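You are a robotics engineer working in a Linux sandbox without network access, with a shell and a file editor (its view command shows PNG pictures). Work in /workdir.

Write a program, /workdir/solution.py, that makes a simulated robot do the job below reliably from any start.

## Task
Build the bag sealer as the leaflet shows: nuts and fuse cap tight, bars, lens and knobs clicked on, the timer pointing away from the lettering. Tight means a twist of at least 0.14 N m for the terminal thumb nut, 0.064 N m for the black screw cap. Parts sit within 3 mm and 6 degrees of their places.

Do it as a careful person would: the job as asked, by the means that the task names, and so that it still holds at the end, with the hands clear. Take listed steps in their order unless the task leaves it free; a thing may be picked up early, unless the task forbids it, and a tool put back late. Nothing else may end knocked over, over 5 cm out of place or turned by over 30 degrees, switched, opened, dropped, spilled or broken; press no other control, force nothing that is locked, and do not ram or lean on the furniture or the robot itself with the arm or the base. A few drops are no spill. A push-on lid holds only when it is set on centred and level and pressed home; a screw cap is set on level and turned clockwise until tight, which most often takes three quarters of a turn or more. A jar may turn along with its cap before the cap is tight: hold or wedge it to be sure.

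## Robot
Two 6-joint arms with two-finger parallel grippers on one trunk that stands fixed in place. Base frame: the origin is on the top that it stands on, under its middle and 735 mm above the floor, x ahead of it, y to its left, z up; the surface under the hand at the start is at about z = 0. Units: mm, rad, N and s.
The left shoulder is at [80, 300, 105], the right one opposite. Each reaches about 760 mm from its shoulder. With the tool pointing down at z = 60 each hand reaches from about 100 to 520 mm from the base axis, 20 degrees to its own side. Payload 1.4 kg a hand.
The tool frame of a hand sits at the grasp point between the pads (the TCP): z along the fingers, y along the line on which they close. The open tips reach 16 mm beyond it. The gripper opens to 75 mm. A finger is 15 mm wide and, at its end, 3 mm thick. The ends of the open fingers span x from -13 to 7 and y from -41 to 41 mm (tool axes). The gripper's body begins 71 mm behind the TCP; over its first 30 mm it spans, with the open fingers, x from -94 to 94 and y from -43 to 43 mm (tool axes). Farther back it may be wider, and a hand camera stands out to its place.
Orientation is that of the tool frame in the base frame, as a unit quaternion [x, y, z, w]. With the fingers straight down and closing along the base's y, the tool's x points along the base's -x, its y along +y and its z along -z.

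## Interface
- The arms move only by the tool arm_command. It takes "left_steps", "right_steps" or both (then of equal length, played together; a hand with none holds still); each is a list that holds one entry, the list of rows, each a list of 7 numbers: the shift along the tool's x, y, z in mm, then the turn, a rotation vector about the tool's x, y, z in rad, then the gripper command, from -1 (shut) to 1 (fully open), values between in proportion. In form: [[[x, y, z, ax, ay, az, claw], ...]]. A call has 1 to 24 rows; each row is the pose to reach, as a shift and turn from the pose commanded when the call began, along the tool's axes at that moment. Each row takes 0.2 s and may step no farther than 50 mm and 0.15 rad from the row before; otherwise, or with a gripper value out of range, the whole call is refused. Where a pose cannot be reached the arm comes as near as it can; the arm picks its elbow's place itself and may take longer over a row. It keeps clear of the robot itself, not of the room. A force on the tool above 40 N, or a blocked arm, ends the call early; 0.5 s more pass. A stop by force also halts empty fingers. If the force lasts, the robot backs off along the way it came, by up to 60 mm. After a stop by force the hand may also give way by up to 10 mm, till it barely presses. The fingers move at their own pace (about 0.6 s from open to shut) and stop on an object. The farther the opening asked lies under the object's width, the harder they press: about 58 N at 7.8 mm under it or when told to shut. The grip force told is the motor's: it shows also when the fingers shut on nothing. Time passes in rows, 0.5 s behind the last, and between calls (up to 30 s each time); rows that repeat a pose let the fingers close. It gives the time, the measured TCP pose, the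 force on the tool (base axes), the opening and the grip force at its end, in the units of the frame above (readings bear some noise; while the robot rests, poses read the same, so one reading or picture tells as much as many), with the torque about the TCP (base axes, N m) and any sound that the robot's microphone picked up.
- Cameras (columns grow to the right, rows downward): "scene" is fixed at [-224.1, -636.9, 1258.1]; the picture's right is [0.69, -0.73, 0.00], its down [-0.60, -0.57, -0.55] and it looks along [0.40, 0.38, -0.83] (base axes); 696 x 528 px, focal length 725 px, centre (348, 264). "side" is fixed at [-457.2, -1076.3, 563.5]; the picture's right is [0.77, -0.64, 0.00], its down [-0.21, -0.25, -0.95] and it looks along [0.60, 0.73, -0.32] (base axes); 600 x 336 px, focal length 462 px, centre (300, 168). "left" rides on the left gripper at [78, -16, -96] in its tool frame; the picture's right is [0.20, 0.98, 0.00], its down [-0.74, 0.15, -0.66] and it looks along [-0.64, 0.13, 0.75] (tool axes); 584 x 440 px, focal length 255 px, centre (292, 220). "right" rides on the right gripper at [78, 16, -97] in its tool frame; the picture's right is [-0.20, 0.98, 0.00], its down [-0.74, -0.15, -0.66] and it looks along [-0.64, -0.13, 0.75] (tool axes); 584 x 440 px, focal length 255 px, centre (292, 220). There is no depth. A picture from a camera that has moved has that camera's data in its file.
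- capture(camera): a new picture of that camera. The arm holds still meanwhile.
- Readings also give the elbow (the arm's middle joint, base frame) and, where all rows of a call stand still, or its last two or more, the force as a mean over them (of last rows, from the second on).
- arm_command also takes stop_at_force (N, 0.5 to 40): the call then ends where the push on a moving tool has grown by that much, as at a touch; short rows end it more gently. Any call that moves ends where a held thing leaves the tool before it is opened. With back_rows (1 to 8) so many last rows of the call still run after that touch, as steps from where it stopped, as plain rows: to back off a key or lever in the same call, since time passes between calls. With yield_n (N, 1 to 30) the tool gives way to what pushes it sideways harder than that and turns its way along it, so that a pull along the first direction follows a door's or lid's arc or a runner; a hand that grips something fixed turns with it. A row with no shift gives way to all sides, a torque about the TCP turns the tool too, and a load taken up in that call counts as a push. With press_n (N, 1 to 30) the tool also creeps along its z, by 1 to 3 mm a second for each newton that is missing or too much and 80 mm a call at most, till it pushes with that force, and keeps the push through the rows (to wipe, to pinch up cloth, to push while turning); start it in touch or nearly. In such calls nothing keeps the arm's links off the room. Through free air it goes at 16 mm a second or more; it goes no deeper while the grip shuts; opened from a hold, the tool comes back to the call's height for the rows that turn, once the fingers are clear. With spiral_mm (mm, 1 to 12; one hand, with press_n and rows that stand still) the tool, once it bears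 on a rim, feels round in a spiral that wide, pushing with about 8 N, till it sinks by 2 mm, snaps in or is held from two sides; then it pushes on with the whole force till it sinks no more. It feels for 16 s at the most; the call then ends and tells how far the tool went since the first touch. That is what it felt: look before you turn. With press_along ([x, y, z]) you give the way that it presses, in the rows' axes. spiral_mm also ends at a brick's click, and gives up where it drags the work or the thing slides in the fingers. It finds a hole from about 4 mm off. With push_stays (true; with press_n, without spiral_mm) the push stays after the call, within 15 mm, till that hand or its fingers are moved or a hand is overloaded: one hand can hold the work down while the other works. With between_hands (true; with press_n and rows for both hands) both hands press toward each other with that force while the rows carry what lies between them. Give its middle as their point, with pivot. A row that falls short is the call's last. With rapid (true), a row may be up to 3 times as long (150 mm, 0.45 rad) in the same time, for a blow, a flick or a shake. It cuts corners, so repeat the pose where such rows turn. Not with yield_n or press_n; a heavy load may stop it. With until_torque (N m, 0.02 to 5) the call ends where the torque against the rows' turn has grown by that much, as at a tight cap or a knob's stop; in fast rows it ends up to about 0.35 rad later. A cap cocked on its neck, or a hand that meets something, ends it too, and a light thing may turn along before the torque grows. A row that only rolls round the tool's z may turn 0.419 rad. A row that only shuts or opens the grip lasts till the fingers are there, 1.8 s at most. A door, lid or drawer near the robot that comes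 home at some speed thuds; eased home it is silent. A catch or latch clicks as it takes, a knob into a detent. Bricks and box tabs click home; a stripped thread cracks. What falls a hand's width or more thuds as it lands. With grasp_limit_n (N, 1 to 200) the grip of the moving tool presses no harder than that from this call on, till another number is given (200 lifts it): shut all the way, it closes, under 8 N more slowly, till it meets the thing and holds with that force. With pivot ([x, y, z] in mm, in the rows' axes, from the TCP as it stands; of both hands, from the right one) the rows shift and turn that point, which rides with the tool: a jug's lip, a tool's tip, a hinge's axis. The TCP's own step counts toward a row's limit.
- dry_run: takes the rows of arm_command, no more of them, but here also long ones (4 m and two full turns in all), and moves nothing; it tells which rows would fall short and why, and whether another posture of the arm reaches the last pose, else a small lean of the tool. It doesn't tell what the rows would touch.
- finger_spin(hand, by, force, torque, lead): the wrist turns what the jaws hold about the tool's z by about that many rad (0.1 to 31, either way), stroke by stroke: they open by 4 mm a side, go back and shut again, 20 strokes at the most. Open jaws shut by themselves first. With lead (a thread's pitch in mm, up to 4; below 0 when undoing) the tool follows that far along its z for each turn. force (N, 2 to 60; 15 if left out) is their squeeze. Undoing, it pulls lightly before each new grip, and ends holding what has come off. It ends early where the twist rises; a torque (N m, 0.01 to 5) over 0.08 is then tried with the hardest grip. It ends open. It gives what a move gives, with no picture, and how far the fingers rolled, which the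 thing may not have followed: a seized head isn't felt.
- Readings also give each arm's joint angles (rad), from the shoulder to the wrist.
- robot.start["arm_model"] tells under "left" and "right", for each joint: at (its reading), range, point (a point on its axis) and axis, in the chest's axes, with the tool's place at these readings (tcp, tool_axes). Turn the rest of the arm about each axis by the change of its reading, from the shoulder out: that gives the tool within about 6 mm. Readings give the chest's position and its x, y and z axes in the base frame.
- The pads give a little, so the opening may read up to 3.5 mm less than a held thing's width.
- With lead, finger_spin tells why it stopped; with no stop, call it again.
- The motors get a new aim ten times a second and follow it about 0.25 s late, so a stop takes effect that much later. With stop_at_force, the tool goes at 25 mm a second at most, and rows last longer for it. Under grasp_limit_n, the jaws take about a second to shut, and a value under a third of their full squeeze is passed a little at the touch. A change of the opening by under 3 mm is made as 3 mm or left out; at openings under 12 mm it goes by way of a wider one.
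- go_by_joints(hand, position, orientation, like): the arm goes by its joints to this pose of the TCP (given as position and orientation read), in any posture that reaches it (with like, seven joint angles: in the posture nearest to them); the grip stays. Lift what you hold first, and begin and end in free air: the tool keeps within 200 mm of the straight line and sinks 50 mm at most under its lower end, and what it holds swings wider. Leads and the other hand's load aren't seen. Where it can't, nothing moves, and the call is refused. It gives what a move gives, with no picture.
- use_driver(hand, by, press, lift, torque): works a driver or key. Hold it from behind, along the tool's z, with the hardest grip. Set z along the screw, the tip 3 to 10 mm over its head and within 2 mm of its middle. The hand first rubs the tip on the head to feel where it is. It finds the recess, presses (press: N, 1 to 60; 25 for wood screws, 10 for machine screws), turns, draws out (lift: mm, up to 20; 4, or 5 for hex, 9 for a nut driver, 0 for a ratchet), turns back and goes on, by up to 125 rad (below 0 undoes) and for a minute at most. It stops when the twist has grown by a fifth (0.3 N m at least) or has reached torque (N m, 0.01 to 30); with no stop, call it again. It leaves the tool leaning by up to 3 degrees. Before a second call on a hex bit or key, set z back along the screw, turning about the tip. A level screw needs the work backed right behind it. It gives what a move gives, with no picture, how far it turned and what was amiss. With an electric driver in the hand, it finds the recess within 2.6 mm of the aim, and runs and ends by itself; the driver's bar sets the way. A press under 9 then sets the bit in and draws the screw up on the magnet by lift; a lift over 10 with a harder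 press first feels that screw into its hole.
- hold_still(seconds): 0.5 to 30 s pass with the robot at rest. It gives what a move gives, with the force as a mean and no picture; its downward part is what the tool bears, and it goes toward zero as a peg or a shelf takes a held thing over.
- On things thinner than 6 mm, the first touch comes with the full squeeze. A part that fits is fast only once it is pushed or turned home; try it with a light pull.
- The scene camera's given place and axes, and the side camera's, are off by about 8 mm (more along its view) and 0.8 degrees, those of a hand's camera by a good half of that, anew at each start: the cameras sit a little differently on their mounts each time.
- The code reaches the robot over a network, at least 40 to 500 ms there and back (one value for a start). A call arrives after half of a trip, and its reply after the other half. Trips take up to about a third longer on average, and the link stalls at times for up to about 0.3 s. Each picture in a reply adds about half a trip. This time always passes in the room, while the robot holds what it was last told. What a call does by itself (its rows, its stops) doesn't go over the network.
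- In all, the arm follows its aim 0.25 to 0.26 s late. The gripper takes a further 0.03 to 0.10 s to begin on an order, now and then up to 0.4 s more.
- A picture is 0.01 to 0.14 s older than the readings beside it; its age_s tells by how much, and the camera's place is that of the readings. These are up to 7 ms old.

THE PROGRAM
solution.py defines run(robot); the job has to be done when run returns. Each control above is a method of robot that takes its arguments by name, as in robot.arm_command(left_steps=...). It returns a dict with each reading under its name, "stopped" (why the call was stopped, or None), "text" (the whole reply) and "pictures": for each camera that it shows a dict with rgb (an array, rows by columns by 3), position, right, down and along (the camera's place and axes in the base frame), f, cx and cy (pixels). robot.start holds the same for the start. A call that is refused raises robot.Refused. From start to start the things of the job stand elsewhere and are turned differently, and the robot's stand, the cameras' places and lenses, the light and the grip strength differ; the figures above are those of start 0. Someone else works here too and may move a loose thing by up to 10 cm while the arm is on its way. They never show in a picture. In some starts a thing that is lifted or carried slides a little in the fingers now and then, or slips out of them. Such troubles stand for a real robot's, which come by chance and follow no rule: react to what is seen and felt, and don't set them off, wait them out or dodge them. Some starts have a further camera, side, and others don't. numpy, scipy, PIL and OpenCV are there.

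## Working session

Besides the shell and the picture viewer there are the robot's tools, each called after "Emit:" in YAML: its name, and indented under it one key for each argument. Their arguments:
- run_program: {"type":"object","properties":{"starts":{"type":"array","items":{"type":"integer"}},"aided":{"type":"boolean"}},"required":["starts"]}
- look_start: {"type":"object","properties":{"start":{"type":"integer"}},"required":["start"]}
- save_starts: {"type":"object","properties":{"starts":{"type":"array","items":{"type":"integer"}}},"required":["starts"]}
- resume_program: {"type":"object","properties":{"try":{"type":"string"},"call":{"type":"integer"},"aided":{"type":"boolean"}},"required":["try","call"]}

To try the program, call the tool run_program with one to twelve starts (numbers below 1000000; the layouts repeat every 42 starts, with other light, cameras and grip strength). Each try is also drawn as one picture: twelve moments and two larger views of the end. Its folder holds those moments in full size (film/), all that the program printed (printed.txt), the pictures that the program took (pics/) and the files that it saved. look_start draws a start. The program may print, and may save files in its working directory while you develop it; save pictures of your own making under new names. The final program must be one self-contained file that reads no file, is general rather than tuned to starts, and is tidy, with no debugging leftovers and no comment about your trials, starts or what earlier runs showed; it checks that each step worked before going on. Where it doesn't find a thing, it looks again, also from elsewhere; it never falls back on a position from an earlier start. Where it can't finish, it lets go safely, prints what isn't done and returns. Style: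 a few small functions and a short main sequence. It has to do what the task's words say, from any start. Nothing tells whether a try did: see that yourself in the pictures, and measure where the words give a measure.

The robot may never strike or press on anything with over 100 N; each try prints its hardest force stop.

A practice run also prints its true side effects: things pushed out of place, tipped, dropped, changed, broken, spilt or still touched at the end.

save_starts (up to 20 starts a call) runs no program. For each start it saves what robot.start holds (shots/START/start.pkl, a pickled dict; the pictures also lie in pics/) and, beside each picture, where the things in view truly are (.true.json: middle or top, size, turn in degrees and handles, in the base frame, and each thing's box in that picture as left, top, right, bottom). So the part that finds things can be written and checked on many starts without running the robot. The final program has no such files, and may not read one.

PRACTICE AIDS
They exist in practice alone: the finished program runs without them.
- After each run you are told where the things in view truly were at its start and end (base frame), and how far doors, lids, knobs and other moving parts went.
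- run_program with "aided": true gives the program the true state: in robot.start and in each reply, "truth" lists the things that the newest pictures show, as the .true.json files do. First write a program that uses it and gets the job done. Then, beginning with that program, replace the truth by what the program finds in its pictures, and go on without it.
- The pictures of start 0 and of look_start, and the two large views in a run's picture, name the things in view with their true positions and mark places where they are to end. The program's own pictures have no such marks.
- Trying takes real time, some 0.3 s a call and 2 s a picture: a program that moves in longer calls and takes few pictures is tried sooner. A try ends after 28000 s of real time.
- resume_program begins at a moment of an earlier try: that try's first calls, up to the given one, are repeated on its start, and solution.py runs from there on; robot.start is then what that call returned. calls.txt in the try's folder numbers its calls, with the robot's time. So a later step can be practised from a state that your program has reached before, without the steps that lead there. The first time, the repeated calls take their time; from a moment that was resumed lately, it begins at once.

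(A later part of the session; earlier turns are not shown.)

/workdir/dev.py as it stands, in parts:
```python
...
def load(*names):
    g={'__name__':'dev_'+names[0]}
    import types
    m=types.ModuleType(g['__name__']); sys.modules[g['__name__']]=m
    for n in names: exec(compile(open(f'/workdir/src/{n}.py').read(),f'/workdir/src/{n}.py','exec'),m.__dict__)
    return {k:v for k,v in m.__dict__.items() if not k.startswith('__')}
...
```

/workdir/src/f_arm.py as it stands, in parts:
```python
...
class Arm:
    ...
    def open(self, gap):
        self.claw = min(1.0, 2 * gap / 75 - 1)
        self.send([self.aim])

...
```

Emit:
run_program:
  starts: [129,141,142,143,144,145,146,147,148,149,151,155]

```text
start 129: the program ran to its end; ended at 2771 s after 1533 calls; force stops 0; side effects: none; picture: runs/038_start129/film.png
truly, at the start (base frame, mm): sealer body middle [315.0, 116.0, 53.0], turned -94.0 degrees; white insulator bar middle [343.0, 435.0, 14.0], turned -90.0 degrees; heating strip middle [397.0, 435.0, 17.0], turned -90.0 degrees; brown non-stick cover middle [449.0, 435.0, 16.0], turned -90.0 degrees; return spring middle [139.0, 406.0, 21.0], turned -42.0 degrees; sealer arm middle [438.0, 95.0, 31.0], turned -95.0 degrees; red hinge pin middle [280.0, -247.0, 15.0], turned 120.0 degrees; terminal thumb nut middle [228.0, 509.0, 7.0], turned -61.0 degrees; terminal thumb nut middle [341.0, 551.0, 9.0], turned -168.0 degrees; clamp bar middle [392.0, -184.0, 13.0], turned 92.0 degrees; clamp bar middle [453.0, -170.0, 21.0], turned -90.0 degrees; black push knob middle [431.0, -278.0, 23.0], turned 92.0 degrees; black screw cap middle [297.0, -185.0, 18.0], turned -122.0 degrees; orange lamp lens middle [285.0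, -293.0, 14.0], turned 176.0 degrees; white timer knob middle [340.0, -121.0, 15.0], turned 155.0 degrees; sealer fittings tray middle [365.0, -205.0, 9.0], turned -90.0 degrees
truly, at the end (base frame, mm): sealer body middle [316.0, 116.0, 53.0], turned -94.0 degrees; white insulator bar middle [323.0, 48.0, 70.0], turned 86.0 degrees; heating strip middle [323.0, 47.0, 80.0], turned 86.0 degrees; brown non-stick cover middle [324.0, 48.0, 72.0], turned 86.0 degrees; sealer arm middle [329.0, 142.0, 118.0], turned -94.0 degrees; red hinge pin middle [332.0, 266.0, 92.0], turned -94.0 degrees; terminal thumb nut middle [317.0, -34.0, 89.0], turned 30.0 degrees; clamp bar middle [304.0, 49.0, 79.0], turned 86.0 degrees; clamp bar middle [341.0, 46.0, 79.0], turned -94.0 degrees; black push knob middle [319.0, 12.0, 162.0], turned 121.0 degrees; black screw cap middle [281.0, 159.0, 83.0], turned -141.0 degrees; orange lamp lens middle [275.0, 107.0, 70.0], turned 160.0 degrees; white timer knob middle [289.0, 216.0, 73.0], turned -94.0 degrees; sealer parts tray middle [365.0, 435.0, 9.0], turned -90.0 degrees; sealer fittings tray middle [365.0, -205.0, 9.0], turned -90.0 degrees; arm rest middle [439.0, 106.0, 10.0], turned -95.0 degrees
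Looking round anew, as the spring is not where it was.
Looking round anew, as the fingers did not get round the fuse.
The sealer is built.

start 141: the program ran to its end; ended at 2362 s after 1458 calls; force stops 0; side effects: none; picture: runs/038_start141/film.png
truly, at the start (base frame, mm): sealer body middle [302.0, -43.0, 53.0], turned -83.0 degrees; white insulator bar middle [332.0, 286.0, 14.0], turned -89.0 degrees; heating strip middle [386.0, 287.0, 17.0], turned -89.0 degrees; brown non-stick cover middle [438.0, 288.0, 16.0], turned -89.0 degrees; return spring middle [167.0, 188.0, 21.0], turned 129.0 degrees; sealer arm middle [426.0, -53.0, 31.0], turned -86.0 degrees; red hinge pin middle [338.0, -418.0, 15.0], turned -85.0 degrees; fuse middle [252.0, -299.0, 22.0], turned -85.0 degrees; terminal thumb nut middle [293.0, 379.0, 13.0], turned 73.0 degrees; terminal thumb nut middle [492.0, 370.0, 7.0], turned 29.0 degrees; clamp bar middle [374.0, -320.0, 21.0], turned -85.0 degrees; clamp bar middle [422.0, -316.0, 21.0], turned -85.0 degrees; black push knob middle [417.0, -412.0, 23.0], turned -85.0 degrees; black screw cap middle [306.0, -319.0, 18.0], turned 107.0 degrees; orange lamp lens middle [316.0, -377.0, 14.0], turned -39.0 degrees; white timer knob middle [257.0, -423.0, 15.0], turned -17.0 degrees
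truly, at the end (base frame, mm): sealer body middle [302.0, -43.0, 53.0], turned -83.0 degrees; white insulator bar middle [322.0, -110.0, 70.0], turned -83.0 degrees; heating strip middle [322.0, -109.0, 80.0], turned -84.0 degrees; brown non-stick cover middle [323.0, -109.0, 72.0], turned -83.0 degrees; return spring middle [308.0, 5.0, 83.0], turned 76.0 degrees; sealer arm middle [309.0, -15.0, 118.0], turned -84.0 degrees; red hinge pin middle [289.0, 107.0, 92.0], turned -84.0 degrees; terminal thumb nut middle [312.0, -28.0, 89.0], turned -112.0 degrees; terminal thumb nut middle [331.0, -191.0, 89.0], turned -22.0 degrees; clamp bar middle [340.0, -107.0, 79.0], turned 97.0 degrees; clamp bar middle [303.0, -112.0, 79.0], turned 97.0 degrees; black push knob middle [323.0, -145.0, 163.0], turned -18.0 degrees; black screw cap middle [260.0, -8.0, 83.0], turned 168.0 degrees; orange lamp lens middle [263.0, -60.0, 70.0], turned 51.0 degrees; white timer knob middle [257.0, 50.0, 73.0], turned -83.0 degrees; sealer fittings tray middle [338.0, -358.0, 9.0], turned -85.0 degrees
Looking round anew, as the lens does not go in.
Looking round anew, as the fingers did not get round the cap.
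The sealer is built.

start 142: the program ran to its end; ended at 2815 s after 1379 calls; force stops 0; side effects: none; picture: runs/038_start142/film.png
truly, at the start (base frame, mm): sealer body middle [305.0, 56.0, 53.0], turned -91.0 degrees; white insulator bar middle [352.0, 393.0, 14.0], turned -90.0 degrees; heating strip middle [406.0, 393.0, 17.0], turned -90.0 degrees; brown non-stick cover middle [458.0, 392.0, 16.0], turned -90.0 degrees; return spring middle [118.0, 243.0, 21.0], turned 68.0 degrees; sealer arm middle [446.0, 92.0, 31.0], turned -96.0 degrees; red hinge pin middle [329.0, -346.0, 15.0], turned -73.0 degrees; terminal thumb nut middle [110.0, 463.0, 7.0], turned 21.0 degrees; terminal thumb nut middle [236.0, 406.0, 7.0], turned -110.0 degrees; clamp bar middle [393.0, -248.0, 21.0], turned -81.0 degrees; clamp bar middle [441.0, -240.0, 21.0], turned -81.0 degrees; black push knob middle [458.0, -348.0, 23.0], turned -56.0 degrees; black screw cap middle [279.0, -291.0, 21.0], turned -81.0 degrees; orange lamp lens middle [348.0, -302.0, 14.0], turned -112.0 degrees; white timer knob middle [344.0, -203.0, 15.0], turned -131.0 degrees; sealer fittings tray middle [359.0, -289.0, 9.0], turned -81.0 degrees
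truly, at the end (base frame, mm): sealer body middle [305.0, 56.0, 53.0], turned -91.0 degrees; white insulator bar middle [316.0, -12.0, 70.0], turned 89.0 degrees; heating strip middle [315.0, -11.0, 80.0], turned 89.0 degrees; brown non-stick cover middle [316.0, -12.0, 72.0], turned 89.0 degrees; return spring middle [318.0, 103.0, 83.0], turned 143.0 degrees; sealer arm middle [317.0, 83.0, 118.0], turned -92.0 degrees; red hinge pin middle [314.0, 206.0, 92.0], turned -91.0 degrees; terminal thumb nut middle [317.0, 70.0, 89.0], turned 4.0 degrees; terminal thumb nut middle [313.0, -94.0, 89.0], turned 157.0 degrees; clamp bar middle [334.0, -13.0, 79.0], turned -92.0 degrees; clamp bar middle [296.0, -12.0, 79.0], turned -92.0 degrees; black push knob middle [312.0, -48.0, 162.0], turned 21.0 degrees; black screw cap middle [269.0, 97.0, 83.0], turned -80.0 degrees; orange lamp lens middle [265.0, 45.0, 70.0], turned -49.0 degrees; white timer knob middle [274.0, 155.0, 73.0], turned -92.0 degrees; sealer parts tray middle [374.0, 393.0, 9.0], turned -90.0 degrees
Looking round anew, as the nut is not where it was.
Looking round anew, as the cap does not come tight.
The sealer is built.

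start 143: the program ran to its end; ended at 2442 s after 1437 calls; force stops 0; side effects: none; picture: runs/038_start143/film.png
truly, at the start (base frame, mm): sealer body middle [267.0, 43.0, 53.0], turned -90.0 degrees; white insulator bar middle [344.0, 400.0, 14.0], turned -84.0 degrees; heating strip middle [398.0, 406.0, 17.0], turned -84.0 degrees; brown non-stick cover middle [450.0, 411.0, 16.0], turned -84.0 degrees; return spring middle [143.0, 251.0, 21.0], turned 105.0 degrees; sealer arm middle [409.0, 61.0, 31.0], turned -86.0 degrees; red hinge pin middle [372.0, -367.0, 15.0], turned 121.0 degrees; fuse middle [264.0, -226.0, 22.0], turned -81.0 degrees; terminal thumb nut middle [285.0, 455.0, 13.0], turned -84.0 degrees; terminal thumb nut middle [307.0, 417.0, 13.0], turned -27.0 degrees; clamp bar middle [387.0, -237.0, 21.0], turned -81.0 degrees; clamp bar middle [434.0, -229.0, 21.0], turned -81.0 degrees; black push knob middle [436.0, -325.0, 23.0], turned -81.0 degrees; black screw cap middle [304.0, -197.0, 18.0], turned 171.0 degrees; orange lamp lens middle [348.0, -258.0, 14.0], turned -82.0 degrees; white timer knob middle [302.0, -280.0, 15.0], turned -129.0 degrees
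truly, at the end (base frame, mm): sealer body middle [267.0, 43.0, 53.0], turned -90.0 degrees; white insulator bar middle [279.0, -24.0, 70.0], turned 90.0 degrees; heating strip middle [278.0, -24.0, 80.0], turned 90.0 degrees; brown non-stick cover middle [279.0, -25.0, 72.0], turned 90.0 degrees; sealer arm middle [278.0, 70.0, 118.0], turned -91.0 degrees; red hinge pin middle [272.0, 193.0, 92.0], turned -90.0 degrees; terminal thumb nut middle [279.0, 57.0, 89.0], turned 156.0 degrees; terminal thumb nut middle [278.0, -107.0, 89.0], turned -131.0 degrees; clamp bar middle [260.0, -25.0, 79.0], turned -91.0 degrees; clamp bar middle [297.0, -25.0, 79.0], turned -90.0 degrees; black push knob middle [276.0, -61.0, 162.0], turned -35.0 degrees; black screw cap middle [230.0, 83.0, 83.0], turned 47.0 degrees; orange lamp lens middle [227.0, 31.0, 70.0], turned -37.0 degrees; white timer knob middle [234.0, 141.0, 73.0], turned -91.0 degrees; sealer parts tray middle [366.0, 403.0, 9.0], turned -84.0 degrees; sealer fittings tray middle [353.0, -277.0, 9.0], turned -81.0 degrees
Looking round anew, as the left arm was stopped: stopped in row 4 (left hand): the held thing left the tool; the commanded pose is now the measured one.
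The sealer is built.

start 144: the program ran to its end; ended at 2016 s after 1077 calls; force stops 0; side effects: none; picture: runs/038_start144/film.png
truly, at the start (base frame, mm): sealer body middle [267.0, 64.0, 53.0], turned -100.0 degrees; white insulator bar middle [325.0, 388.0, 14.0], turned -90.0 degrees; heating strip middle [379.0, 388.0, 17.0], turned -90.0 degrees; brown non-stick cover middle [431.0, 388.0, 16.0], turned -90.0 degrees; sealer arm middle [429.0, 33.0, 31.0], turned -73.0 degrees; red hinge pin middle [255.0, -357.0, 14.0], turned -45.0 degrees; terminal thumb nut middle [493.0, 353.0, 7.0], turned 174.0 degrees; terminal thumb nut middle [239.0, 389.0, 13.0], turned -158.0 degrees; clamp bar middle [405.0, -220.0, 21.0], turned -90.0 degrees; clamp bar middle [453.0, -220.0, 21.0], turned -90.0 degrees; black push knob middle [440.0, -315.0, 23.0], turned -90.0 degrees; black screw cap middle [365.0, -284.0, 18.0], turned 24.0 degrees; orange lamp lens middle [306.0, -271.0, 14.0], turned -114.0 degrees; white timer knob middle [352.0, -186.0, 15.0], turned 138.0 degrees; sealer fittings tray middle [365.0, -255.0, 9.0], turned -90.0 degrees; sealer parts tray middle [347.0, 388.0, 9.0], turned -90.0 degrees
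truly, at the end (base frame, mm): sealer body middle [267.0, 64.0, 53.0], turned -100.0 degrees; white insulator bar middle [268.0, -5.0, 70.0], turned 80.0 degrees; heating strip middle [268.0, -5.0, 80.0], turned 80.0 degrees; brown non-stick cover middle [269.0, -4.0, 72.0], turned 80.0 degrees; return spring middle [286.0, 109.0, 83.0], turned -86.0 degrees; sealer arm middle [282.0, 89.0, 118.0], turned -100.0 degrees; red hinge pin middle [298.0, 211.0, 92.0], turned -98.0 degrees; terminal thumb nut middle [254.0, -86.0, 89.0], turned -22.0 degrees; clamp bar middle [249.0, -2.0, 79.0], turned -99.0 degrees; clamp bar middle [286.0, -8.0, 79.0], turned -100.0 degrees; black push knob middle [259.0, -40.0, 163.0], turned -38.0 degrees; black screw cap middle [237.0, 110.0, 83.0], turned -178.0 degrees; orange lamp lens middle [226.0, 59.0, 70.0], turned -47.0 degrees; white timer knob middle [251.0, 166.0, 73.0], turned -97.0 degrees; sealer parts tray middle [347.0, 388.0, 9.0], turned -90.0 degrees; sealer fittings tray middle [365.0, -255.0, 9.0], turned -90.0 degrees
The sealer is built.

start 145: the program ran to its end; ended at 2403 s after 1359 calls; force stops 0; side effects: none; picture: runs/038_start145/film.png
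truly, at the start (base frame, mm): sealer body middle [314.0, 68.0, 53.0], turned -90.0 degrees; white insulator bar middle [343.0, 385.0, 14.0], turned -90.0 degrees; heating strip middle [397.0, 385.0, 17.0], turned -90.0 degrees; brown non-stick cover middle [449.0, 385.0, 16.0], turned -90.0 degrees; return spring middle [164.0, 281.0, 21.0], turned 113.0 degrees; sealer arm middle [446.0, 41.0, 31.0], turned -85.0 degrees; red hinge pin middle [249.0, -313.0, 15.0], turned -77.0 degrees; fuse middle [285.0, -190.0, 22.0], turned -90.0 degrees; terminal thumb nut middle [293.0, 432.0, 13.0], turned 87.0 degrees; terminal thumb nut middle [495.0, 335.0, 9.0], turned 75.0 degrees; clamp bar middle [405.0, -220.0, 21.0], turned -90.0 degrees; clamp bar middle [453.0, -220.0, 21.0], turned -90.0 degrees; black push knob middle [420.0, -312.0, 23.0], turned 25.0 degrees; black screw cap middle [285.0, -245.0, 21.0], turned -90.0 degrees; orange lamp lens middle [236.0, -185.0, 8.0], turned 170.0 degrees; white timer knob middle [343.0, -215.0, 15.0], turned -90.0 degrees
truly, at the end (base frame, mm): sealer body middle [314.0, 68.0, 53.0], turned -90.0 degrees; white insulator bar middle [327.0, 1.0, 70.0], turned 90.0 degrees; heating strip middle [326.0, 1.0, 80.0], turned 90.0 degrees; brown non-stick cover middle [327.0, 1.0, 72.0], turned 90.0 degrees; return spring middle [326.0, 116.0, 83.0], turned 158.0 degrees; sealer arm middle [325.0, 96.0, 118.0], turned -90.0 degrees; red hinge pin middle [319.0, 219.0, 92.0], turned -95.0 degrees; terminal thumb nut middle [327.0, -81.0, 89.0], turned -92.0 degrees; terminal thumb nut middle [326.0, 83.0, 89.0], turned -11.0 degrees; clamp bar middle [307.0, 0.0, 79.0], turned -89.0 degrees; clamp bar middle [345.0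, 1.0, 79.0], turned -90.0 degrees; black push knob middle [324.0, -35.0, 162.0], turned 117.0 degrees; black screw cap middle [277.0, 108.0, 83.0], turned -105.0 degrees; orange lamp lens middle [274.0, 56.0, 70.0], turned -132.0 degrees; white timer knob middle [280.0, 166.0, 73.0], turned -89.0 degrees; sealer parts tray middle [365.0, 385.0, 9.0], turned -90.0 degrees
Looking round anew, as the fingers did not get round the bar.
The sealer is built.

start 146: the program ran to its end; ended at 2250 s after 1248 calls; force stops 0; side effects: none; picture: runs/038_start146/film.png
truly, at the start (base frame, mm): sealer body middle [263.0, -46.0, 53.0], turned -79.0 degrees; white insulator bar middle [325.0, 302.0, 14.0], turned -82.0 degrees; heating strip middle [378.0, 310.0, 17.0], turned -82.0 degrees; brown non-stick cover middle [430.0, 317.0, 16.0], turned -82.0 degrees; return spring middle [265.0, 164.0, 21.0], turned -177.0 degrees; sealer arm middle [443.0, -28.0, 31.0], turned -84.0 degrees; red hinge pin middle [232.0, -408.0, 9.0], turned 7.0 degrees; terminal thumb nut middle [449.0, 170.0, 7.0], turned 148.0 degrees; terminal thumb nut middle [236.0, 370.0, 13.0], turned -93.0 degrees; clamp bar middle [405.0, -320.0, 21.0], turned -90.0 degrees; clamp bar middle [453.0, -320.0, 21.0], turned -90.0 degrees; black push knob middle [462.0, -445.0, 23.0], turned 140.0 degrees; black screw cap middle [279.0, -437.0, 18.0], turned 126.0 degrees; orange lamp lens middle [336.0, -407.0, 14.0], turned -117.0 degrees; white timer knob middle [321.0, -358.0, 15.0], turned 160.0 degrees; sealer parts tray middle [346.0, 305.0, 9.0], turned -82.0 degrees
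truly, at the end (base frame, mm): sealer body middle [263.0, -46.0, 53.0], turned -79.0 degrees; white insulator bar middle [289.0, -110.0, 70.0], turned -79.0 degrees; heating strip middle [289.0, -110.0, 80.0], turned -79.0 degrees; brown non-stick cover middle [289.0, -110.0, 72.0], turned -79.0 degrees; return spring middle [266.0, 2.0, 83.0], turned -180.0 degrees; sealer arm middle [269.0, -18.0, 118.0], turned -80.0 degrees; red hinge pin middle [240.0, 102.0, 92.0], turned -80.0 degrees; terminal thumb nut middle [273.0, -30.0, 89.0], turned 56.0 degrees; terminal thumb nut middle [304.0, -191.0, 89.0], turned -169.0 degrees; clamp bar middle [307.0, -107.0, 79.0], turned 101.0 degrees; clamp bar middle [270.0, -114.0, 79.0], turned 101.0 degrees; black push knob middle [291.0, -147.0, 162.0], turned -149.0 degrees; black screw cap middle [220.0, -14.0, 83.0], turned -172.0 degrees; orange lamp lens middle [227.0, -66.0, 70.0], turned -47.0 degrees; white timer knob middle [212.0, 44.0, 73.0], turned -79.0 degrees; sealer fittings tray middle [365.0, -355.0, 9.0], turned -90.0 degrees
The sealer is built.

start 147: the program ran to its end; ended at 3013 s after 1602 calls; force stops 0; side effects: none; picture: runs/038_start147/film.png
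truly, at the start (base frame, mm): sealer body middle [283.0, 81.0, 53.0], turned -77.0 degrees; white insulator bar middle [383.0, 405.0, 14.0], turned -83.0 degrees; heating strip middle [436.0, 412.0, 17.0], turned -83.0 degrees; brown non-stick cover middle [488.0, 418.0, 16.0], turned -83.0 degrees; return spring middle [193.0, 355.0, 21.0], turned -131.0 degrees; sealer arm middle [443.0, 78.0, 31.0], turned -89.0 degrees; red hinge pin middle [264.0, -349.0, 15.0], turned -110.0 degrees; terminal thumb nut middle [337.0, 492.0, 13.0], turned -72.0 degrees; terminal thumb nut middle [296.0, 491.0, 13.0], turned -97.0 degrees; clamp bar middle [375.0, -220.0, 21.0], turned -88.0 degrees; clamp bar middle [423.0, -218.0, 21.0], turned -88.0 degrees; black push knob middle [413.0, -314.0, 23.0], turned -88.0 degrees; black screw cap middle [236.0, -231.0, 18.0], turned -109.0 degrees; orange lamp lens middle [325.0, -287.0, 14.0], turned -150.0 degrees; white timer knob middle [313.0, -178.0, 15.0], turned 54.0 degrees; sealer fittings tray middle [336.0, -256.0, 9.0], turned -88.0 degrees
truly, at the end (base frame, mm): sealer body middle [283.0, 81.0, 53.0], turned -77.0 degrees; white insulator bar middle [311.0, 18.0, 70.0], turned 103.0 degrees; heating strip middle [310.0, 18.0, 80.0], turned 104.0 degrees; brown non-stick cover middle [311.0, 18.0, 72.0], turned 103.0 degrees; return spring middle [283.0, 130.0, 83.0], turned 107.0 degrees; sealer arm middle [288.0, 110.0, 118.0], turned -77.0 degrees; red hinge pin middle [253.0, 228.0, 92.0], turned -76.0 degrees; terminal thumb nut middle [291.0, 97.0, 89.0], turned 103.0 degrees; terminal thumb nut middle [329.0, -62.0, 89.0], turned 21.0 degrees; clamp bar middle [292.0, 13.0, 79.0], turned -76.0 degrees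; clamp bar middle [328.0, 22.0, 79.0], turned -77.0 degrees; black push knob middle [317.0, -17.0, 162.0], turned -44.0 degrees; black screw cap middle [238.0, 111.0, 83.0], turned 166.0 degrees; orange lamp lens middle [247.0, 60.0, 70.0], turned 81.0 degrees; white timer knob middle [228.0, 169.0, 73.0], turned -76.0 degrees; sealer parts tray middle [404.0, 408.0, 9.0], turned -83.0 degrees
Looking round anew, as the timer is not where it was.
Looking round anew, as the lens does not go in.
The sealer is built.

start 148: the program ran to its end; ended at 2096 s after 1222 calls; force stops 0; side effects: none; picture: runs/038_start148/film.png
truly, at the start (base frame, mm): sealer body middle [256.0, -27.0, 53.0], turned 78.0 degrees; white insulator bar middle [343.0, 285.0, 14.0], turned -90.0 degrees; heating strip middle [397.0, 285.0, 17.0], turned -90.0 degrees; brown non-stick cover middle [449.0, 285.0, 16.0], turned -90.0 degrees; return spring middle [192.0, 190.0, 21.0], turned 18.0 degrees; sealer arm middle [436.0, -46.0, 31.0], turned -109.0 degrees; red hinge pin middle [234.0, -454.0, 9.0], turned -173.0 degrees; fuse middle [285.0, -290.0, 22.0], turned -90.0 degrees; terminal thumb nut middle [281.0, 377.0, 13.0], turned 133.0 degrees; terminal thumb nut middle [441.0, 363.0, 13.0], turned 90.0 degrees; clamp bar middle [405.0, -320.0, 21.0], turned -90.0 degrees; clamp bar middle [453.0, -320.0, 21.0], turned -90.0 degrees; black push knob middle [357.0, -379.0, 23.0], turned -125.0 degrees; black screw cap middle [261.0, -343.0, 18.0], turned -82.0 degrees; orange lamp lens middle [368.0, -429.0, 14.0], turned -98.0 degrees; white timer knob middle [368.0, -300.0, 15.0], turned 96.0 degrees
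truly, at the end (base frame, mm): sealer body middle [256.0, -26.0, 53.0], turned 77.0 degrees; white insulator bar middle [259.0, 43.0, 70.0], turned -102.0 degrees; heating strip middle [259.0, 42.0, 80.0], turned -103.0 degrees; brown non-stick cover middle [259.0, 42.0, 72.0], turned 77.0 degrees; return spring middle [234.0, -70.0, 83.0], turned -10.0 degrees; sealer arm middle [239.0, -50.0, 118.0], turned 77.0 degrees; red hinge pin middle [218.0, -172.0, 92.0], turned 78.0 degrees; terminal thumb nut middle [241.0, -37.0, 89.0], turned -61.0 degrees; terminal thumb nut middle [277.0, 123.0, 89.0], turned 2.0 degrees; clamp bar middle [278.0, 39.0, 79.0], turned 77.0 degrees; clamp bar middle [241.0, 47.0, 79.0], turned 78.0 degrees; black push knob middle [269.0, 77.0, 162.0], turned -48.0 degrees; black screw cap middle [284.0, -73.0, 83.0], turned -50.0 degrees; orange lamp lens middle [298.0, -23.0, 70.0], turned -55.0 degrees; white timer knob middle [267.0, -129.0, 73.0], turned 78.0 degrees; sealer fittings tray middle [365.0, -355.0, 9.0], turned -90.0 degrees
The sealer is built.

start 149: the program ran to its end; ended at 2015 s after 1170 calls; force stops 0; side effects: none; picture: runs/038_start149/film.png
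truly, at the start (base frame, mm): sealer body middle [294.0, 84.0, 53.0], turned -88.0 degrees; white insulator bar middle [359.0, 429.0, 14.0], turned -87.0 degrees; heating strip middle [413.0, 432.0, 17.0], turned -87.0 degrees; brown non-stick cover middle [465.0, 435.0, 16.0], turned -87.0 degrees; return spring middle [202.0, 337.0, 21.0], turned -138.0 degrees; sealer arm middle [411.0, 71.0, 31.0], turned -93.0 degrees; red hinge pin middle [320.0, -218.0, 15.0], turned 144.0 degrees; terminal thumb nut middle [270.0, 457.0, 13.0], turned -77.0 degrees; terminal thumb nut middle [306.0, 427.0, 13.0], turned -87.0 degrees; clamp bar middle [392.0, -207.0, 21.0], turned -97.0 degrees; clamp bar middle [439.0, -213.0, 21.0], turned -97.0 degrees; black push knob middle [414.0, -305.0, 23.0], turned -97.0 degrees; black screw cap middle [269.0, -216.0, 21.0], turned -97.0 degrees; orange lamp lens middle [246.0, -175.0, 14.0], turned -128.0 degrees; white timer knob middle [258.0, -312.0, 15.0], turned -67.0 degrees; sealer fittings tray middle [348.0, -236.0, 9.0], turned -97.0 degrees
truly, at the end (base frame, mm): sealer body middle [294.0, 84.0, 53.0], turned -88.0 degrees; white insulator bar middle [309.0, 17.0, 70.0], turned 92.0 degrees; heating strip middle [308.0, 17.0, 80.0], turned 92.0 degrees; brown non-stick cover middle [309.0, 16.0, 72.0], turned 92.0 degrees; return spring middle [305.0, 132.0, 83.0], turned 149.0 degrees; sealer arm middle [305.0, 112.0, 118.0], turned -88.0 degrees; red hinge pin middle [295.0, 235.0, 92.0], turned -88.0 degrees; terminal thumb nut middle [306.0, 99.0, 89.0], turned 152.0 degrees; clamp bar middle [290.0, 16.0, 79.0], turned -88.0 degrees; clamp bar middle [328.0, 17.0, 79.0], turned -88.0 degrees; black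 push knob middle [308.0, -19.0, 163.0], turned -66.0 degrees; black screw cap middle [256.0, 123.0, 83.0], turned 8.0 degrees; orange lamp lens middle [255.0, 71.0, 70.0], turned -157.0 degrees; white timer knob middle [258.0, 181.0, 73.0], turned -86.0 degrees; sealer parts tray middle [381.0, 431.0, 9.0], turned -87.0 degrees; sealer fittings tray middle [348.0, -236.0, 9.0], turned -97.0 degrees
The sealer is built.

start 151: the program ran to its end; ended at 3560 s after 2321 calls; force stops 0; side effects: none; picture: runs/038_start151/film.png
truly, at the start (base frame, mm): sealer body middle [273.0, 51.0, 53.0], turned -99.0 degrees; white insulator bar middle [364.0, 420.0, 14.0], turned -81.0 degrees; heating strip middle [417.0, 428.0, 17.0], turned -81.0 degrees; brown non-stick cover middle [476.0, 418.0, 16.0], turned -83.0 degrees; return spring middle [160.0, 261.0, 21.0], turned -113.0 degrees; sealer arm middle [460.0, 86.0, 31.0], turned -93.0 degrees; red hinge pin middle [282.0, -358.0, 15.0], turned -158.0 degrees; fuse middle [285.0, -190.0, 22.0], turned -90.0 degrees; terminal thumb nut middle [250.0, 438.0, 9.0], turned -111.0 degrees; terminal thumb nut middle [312.0, 412.0, 13.0], turned -81.0 degrees; clamp bar middle [405.0, -220.0, 21.0], turned -90.0 degrees; clamp bar middle [459.0, -295.0, 13.0], turned 99.0 degrees; black push knob middle [351.0, -249.0, 23.0], turned -127.0 degrees; black screw cap middle [208.0, -291.0, 12.0], turned 172.0 degrees; orange lamp lens middle [345.0, -369.0, 8.0], turned -155.0 degrees; white timer knob middle [357.0, -181.0, 15.0], turned -106.0 degrees
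truly, at the end (base frame, mm): sealer body middle [273.0, 51.0, 53.0], turned -98.0 degrees; white insulator bar middle [275.0, -17.0, 70.0], turned 82.0 degrees; heating strip middle [275.0, -17.0, 80.0], turned 82.0 degrees; brown non-stick cover middle [274.0, -17.0, 72.0], turned 81.0 degrees; sealer arm middle [288.0, 76.0, 118.0], turned -99.0 degrees; red hinge pin middle [301.0, 199.0, 92.0], turned -98.0 degrees; clamp bar middle [294.0, -21.0, 79.0], turned -98.0 degrees; clamp bar middle [256.0, -15.0, 79.0], turned -99.0 degrees; black push knob middle [267.0, -53.0, 162.0], turned -119.0 degrees; black screw cap middle [242.0, 96.0, 83.0], turned 47.0 degrees; white timer knob middle [255.0, 153.0, 73.0], turned -95.0 degrees; sealer parts tray middle [386.0, 423.0, 9.0], turned -81.0 degrees; sealer fittings tray middle [365.0, -255.0, 9.0], turned -90.0 degrees; arm rest middle [461.0, 97.0, 10.0], turned -93.0 degrees; yellow t-shirt middle [199.0, 786.0, 35.0], its own corners (two of the hem, then the upper outer ends) [[223.0, 726.0, 1.0], [176.0, 777.0, 1.0], [210.0, 892.0, 1.0], [238.0, 811.0, 1.0]], the middle of its top edge [220.0, 802.0, 77.0], 17% lying open
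Looking round anew, as the bar is not to be seen.
Looking round anew, as the right arm was stopped: out of reach.
Looking round anew, as the lever is not where it was let go.
Looking round anew, as the fingers did not get round the lever.
The sealer is built.

start 155: the program ran to its end; ended at 2409 s after 1458 calls; force stops 0; side effects: none; picture: runs/038_start155/film.png
truly, at the start (base frame, mm): sealer body middle [275.0, 64.0, 53.0], turned -104.0 degrees; white insulator bar middle [338.0, 433.0, 14.0], turned -88.0 degrees; heating strip middle [392.0, 435.0, 17.0], turned -88.0 degrees; brown non-stick cover middle [444.0, 437.0, 16.0], turned -88.0 degrees; return spring middle [224.0, 287.0, 21.0], turned -85.0 degrees; sealer arm middle [429.0, 57.0, 31.0], turned -90.0 degrees; red hinge pin middle [391.0, -342.0, 15.0], turned -80.0 degrees; terminal thumb nut middle [492.0, 358.0, 9.0], turned -13.0 degrees; terminal thumb nut middle [299.0, 468.0, 13.0], turned 163.0 degrees; clamp bar middle [418.0, -241.0, 21.0], turned -80.0 degrees; clamp bar middle [465.0, -233.0, 21.0], turned -80.0 degrees; black push knob middle [469.0, -328.0, 23.0], turned -80.0 degrees; black screw cap middle [361.0, -221.0, 18.0], turned 147.0 degrees; orange lamp lens middle [236.0, -215.0, 8.0], turned -133.0 degrees; white timer knob middle [384.0, -272.0, 15.0], turned 93.0 degrees; sealer fittings tray middle [385.0, -282.0, 9.0], turned -80.0 degrees
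truly, at the end (base frame, mm): sealer body middle [275.0, 64.0, 53.0], turned -104.0 degrees; white insulator bar middle [269.0, -5.0, 70.0], turned 76.0 degrees; heating strip middle [270.0, -6.0, 80.0], turned 76.0 degrees; brown non-stick cover middle [269.0, -4.0, 72.0], turned 76.0 degrees; return spring middle [299.0, 107.0, 83.0], turned -162.0 degrees; sealer arm middle [293.0, 87.0, 118.0], turned -105.0 degrees; red hinge pin middle [318.0, 208.0, 92.0], turned -104.0 degrees; terminal thumb nut middle [290.0, 74.0, 89.0], turned -108.0 degrees; terminal thumb nut middle [249.0, -85.0, 89.0], turned -30.0 degrees; clamp bar middle [288.0, -10.0, 79.0], turned -104.0 degrees; clamp bar middle [252.0, 0.0, 79.0], turned -104.0 degrees; black push knob middle [260.0, -39.0, 162.0], turned -18.0 degrees; black screw cap middle [249.0, 112.0, 83.0], turned 170.0 degrees; orange lamp lens middle [233.0, 62.0, 70.0], turned -73.0 degrees; white timer knob middle [267.0, 167.0, 73.0], turned -105.0 degrees; sealer parts tray middle [360.0, 434.0, 9.0], turned -88.0 degrees
Looking round anew, as the timer is not where it was.
The sealer is built.
```

```bash
cd /workdir; ls runs/038_start151 | grep -v "^s[0-9][0-9][0-9]"; ls runs/038_start151/film; tail -3 runs/038_start151/printed.txt | cut -c1-300
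```

```text
calls.txt
creep.txt
film
film.png
log.txt
nudge.txt
pics
printed.txt
solution.py
survey1.pkl
survey2.pkl
survey3.pkl
survey4.pkl
survey5.pkl
survey6.pkl
survey7.pkl
00_0s.png
01_72s.png
02_178s.png
03_344s.png
04_669s.png
05_915s.png
06_1130s.png
07_1577s.png
08_2158s.png
09_2655s.png
10_3099s.png
11_3560s.png
Looking round anew, as the lever is not where it was let go.
Looking round anew, as the fingers did not get round the lever.
The sealer is built.
```

View /workdir/runs/038_start151/film.png

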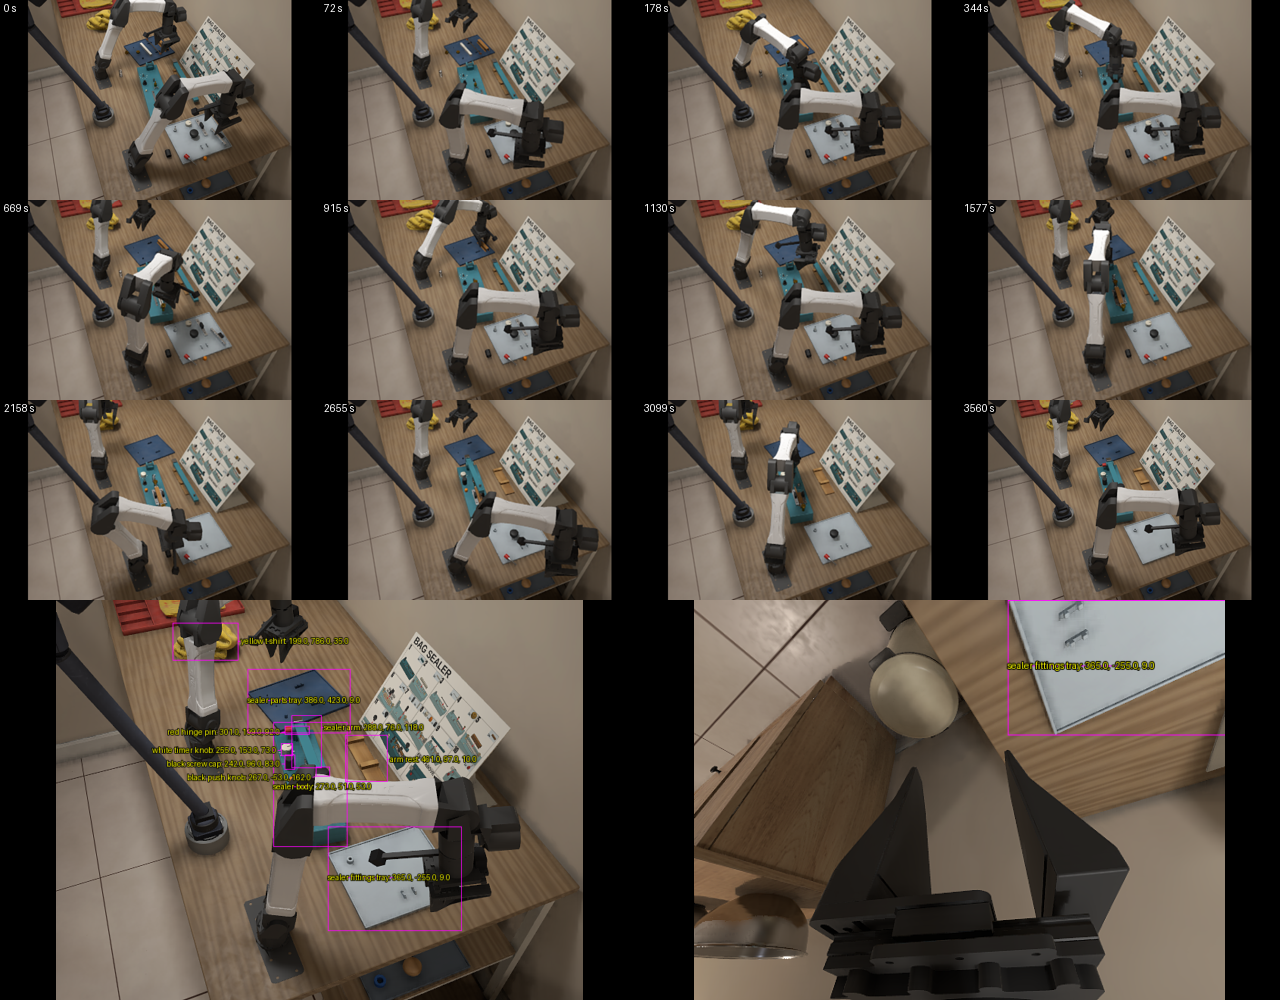

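```bash
cd /workdir && python3 - <<'E'
import glob,cv2,numpy as np
ims=[]
for s in (129,141,142,143,144,145,146,147,148,149,151,155):
    f=sorted(glob.glob(f'runs/038_start{s}/s*_m_knob.pkl'))[0]
    import pickle; d=pickle.load(open(f,'rb')); im=cv2.imdecode(d['rgb'],1)[:340,92:492]
    im=np.ascontiguousarray(im); cv2.putText(im,str(s),(4,16),0,.6,(0,255,255),2); ims.append(im)
    f=sorted(glob.glob(f'runs/038_start{s}/s*_r_pin.pkl'))[-1]
cv2.imwrite('tmp/m.png',np.vstack([np.hstack(ims[k:k+4]) for k in (0,4,8)]))
ims=[]
for s in (129,141,142,143,144,145,146,147,148,149,151,155):
    f=sorted(glob.glob(f'runs/038_start{s}/s*_m_knob.pkl'))[1]
    d=pickle.load(open(f,'rb')); im=np.ascontiguousarray(cv2.imdecode(d['rgb'],1)[:340,92:492]); cv2.putText(im,str(s),(4,16),0,.6,(0,255,255),2); ims.append(im)
cv2.imwrite('tmp/m.png',np.vstack([np.hstack(ims[k:k+4]) for k in (0,4,8)]))
E
cat ov.sh; ./ov.sh 038 | cut -c1-260 | head -40
```

```text
#!/bin/bash
# overview of a run: time per part and troubles
r=$1; shift
for d in $(ls -d runs/${r}_start* | sort -V); do s=${d##*start}; if [ $# -gt 0 ] && ! [[ " $* " == *" $s "* ]]; then continue; fi
echo "#$s: $(grep -E '^==|TROUBLE|^end|NOT FOUND|SLID|^  lined|^plan' $d/log.txt | awk '/^==/{printf " |%s@%d",$2,$4; next} /^end/{printf " |END@%d cpu%d",$3,$5; next} /TROUBLE/{$1=""; gsub(/ the /," "); printf " !%s!",substr($0,1,44); next} /NOT FOUND/{printf " ?%s",$2; next} /SLID/{printf "~"; next} /lined/{printf "."; next} /^plan/{printf " %s",substr($3,1,1)}')"; done
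#129:  |insulator@0 l. |strip@232 l. |nut@347 l. |nut@682 l. |cover@982 l. |bar@1088 r. |bar@1153 r l. |spring@1284 l ! spring is not where it was! l. |fuse@1497 l ! fingers did not get round fuse! r. |timer@1776 r l. |lens@1930 r. |cap@1986 r l... |lever@2323
#141:  |insulator@0 l.. |strip@230 l. |nut@319 l. |nut@616 l. |cover@939 l. |bar@1001 r. |bar@1086 r. |spring@1150 l. |fuse@1194 r. |timer@1265 r. |lens@1324 r... ! lens does not go in! r. |cap@1628 r ! fingers did not get round cap! r r. |lever@2059 l. |pin@2
#142:  |insulator@0 l. |strip@239 l. |nut@353 l ! nut is not where it was! l. |nut@886 l. |cover@1223 l. |bar@1359 r. |bar@1451 r. |spring@1561 l. |fuse@1663 r. |timer@1725 r. |lens@1819 r. |cap@1886 r. ! cap does not come tight! |lever@2333 l. |pin@2515 r. |k
#143:  |insulator@0 l. |strip@249 l. ! left arm was stopped: stopped in row 4 (lef! |nut@435 l. |nut@792 l. |cover@1168 l. |bar@1226 r. |bar@1297 r. |spring@1415 l. |fuse@1474 r. |timer@1533 r. |lens@1612 r. |cap@1671 r l l. |lever@2018 l. |pin@2123 r r. |knob
#144:  |insulator@0 l.~~~ |strip@236 l. |nut@293 l. |nut@592 l. |cover@936 l. |bar@1015 r. |bar@1091 r. |spring@1189 l. |fuse@1258 r. |timer@1313 r. |lens@1395 r. |cap@1446 r. |lever@1697 l. |pin@1801 r. |knob@1932 r. |END@2015 cpu261
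#145:  |insulator@0 l. |strip@251 l. |nut@341 l. |nut@682 l. |cover@1024 l. |bar@1143 r. |bar@1292 r ! fingers did not get round bar! r. |spring@1547 l. |fuse@1645 r. |timer@1714 r. |lens@1794 r. |cap@1868 r.. |lever@2086 l. |pin@2175 r. |knob@2321 r. |END@240
#146:  |insulator@0 l.. |strip@266 l. |nut@365 l. |nut@709 l. |cover@1098 l..~ |bar@1200 r. |bar@1292 r. |spring@1368 l. |fuse@1436 r. |timer@1492 r. |lens@1547 r. |cap@1611 r r r. |lever@1914 l. |pin@2012 r l. |knob@2170 r. |END@2250 cpu335
#147:  |insulator@0 l. |strip@211 l. |nut@290 l. |nut@614 l.. |cover@1000 l~. |bar@1106 r. |bar@1211 r. |spring@1278 l. |fuse@1351 r. |timer@1419 r ! timer is not where it was! r l. |lens@1742 r..~. ! lens does not go in! r. |cap@2185 r r l. |lever@2531 l.~ |p
#148:  |insulator@0 l. |strip@212 l. |nut@296 l. |nut@607 l. |cover@875 l. |bar@960 r. |bar@1013 r. |spring@1082 r. |fuse@1145 r.~ |timer@1195 r. |lens@1240 r. |cap@1284 r r r. l. |lever@1692 l r.. |pin@1873 r r. |knob@2031 r. |END@2096 cpu385
#149:  |insulator@0 l. |strip@203 l. |nut@268 l. |nut@624 l. |cover@960 l. |bar@1021 r. |bar@1099 r. |spring@1195 l. |fuse@1254 r. |timer@1390 r. |lens@1491 r. |cap@1547 r. |lever@1755 l. |pin@1849 r. |knob@1947 r. |END@2015 cpu195
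#151:  |insulator@0 l. |strip@190 l. |nut@277 l. |nut@595 l. |cover@892 l. |bar@1005 r. |bar@1081 ! bar is not to be seen! r l l. |spring@1502 l. |fuse@1548 r~~ ! right arm was stopped: out of reach! l.~ |timer@1835 r. |lens@2010 r. |cap@2084 r r l. |lever@248
#155:  |insulator@0 l. |strip@204 l. |nut@268 l. |nut@565 l. |cover@888 l. |bar@959 r. |bar@1032 r. |spring@1256 l. |fuse@1314 r. l.~. |timer@1466 r ! timer is not where it was! r. |lens@1669 r. |cap@1719 r r.~ |lever@2022 l. |pin@2090 r l. |knob@2316 r. |END@
```

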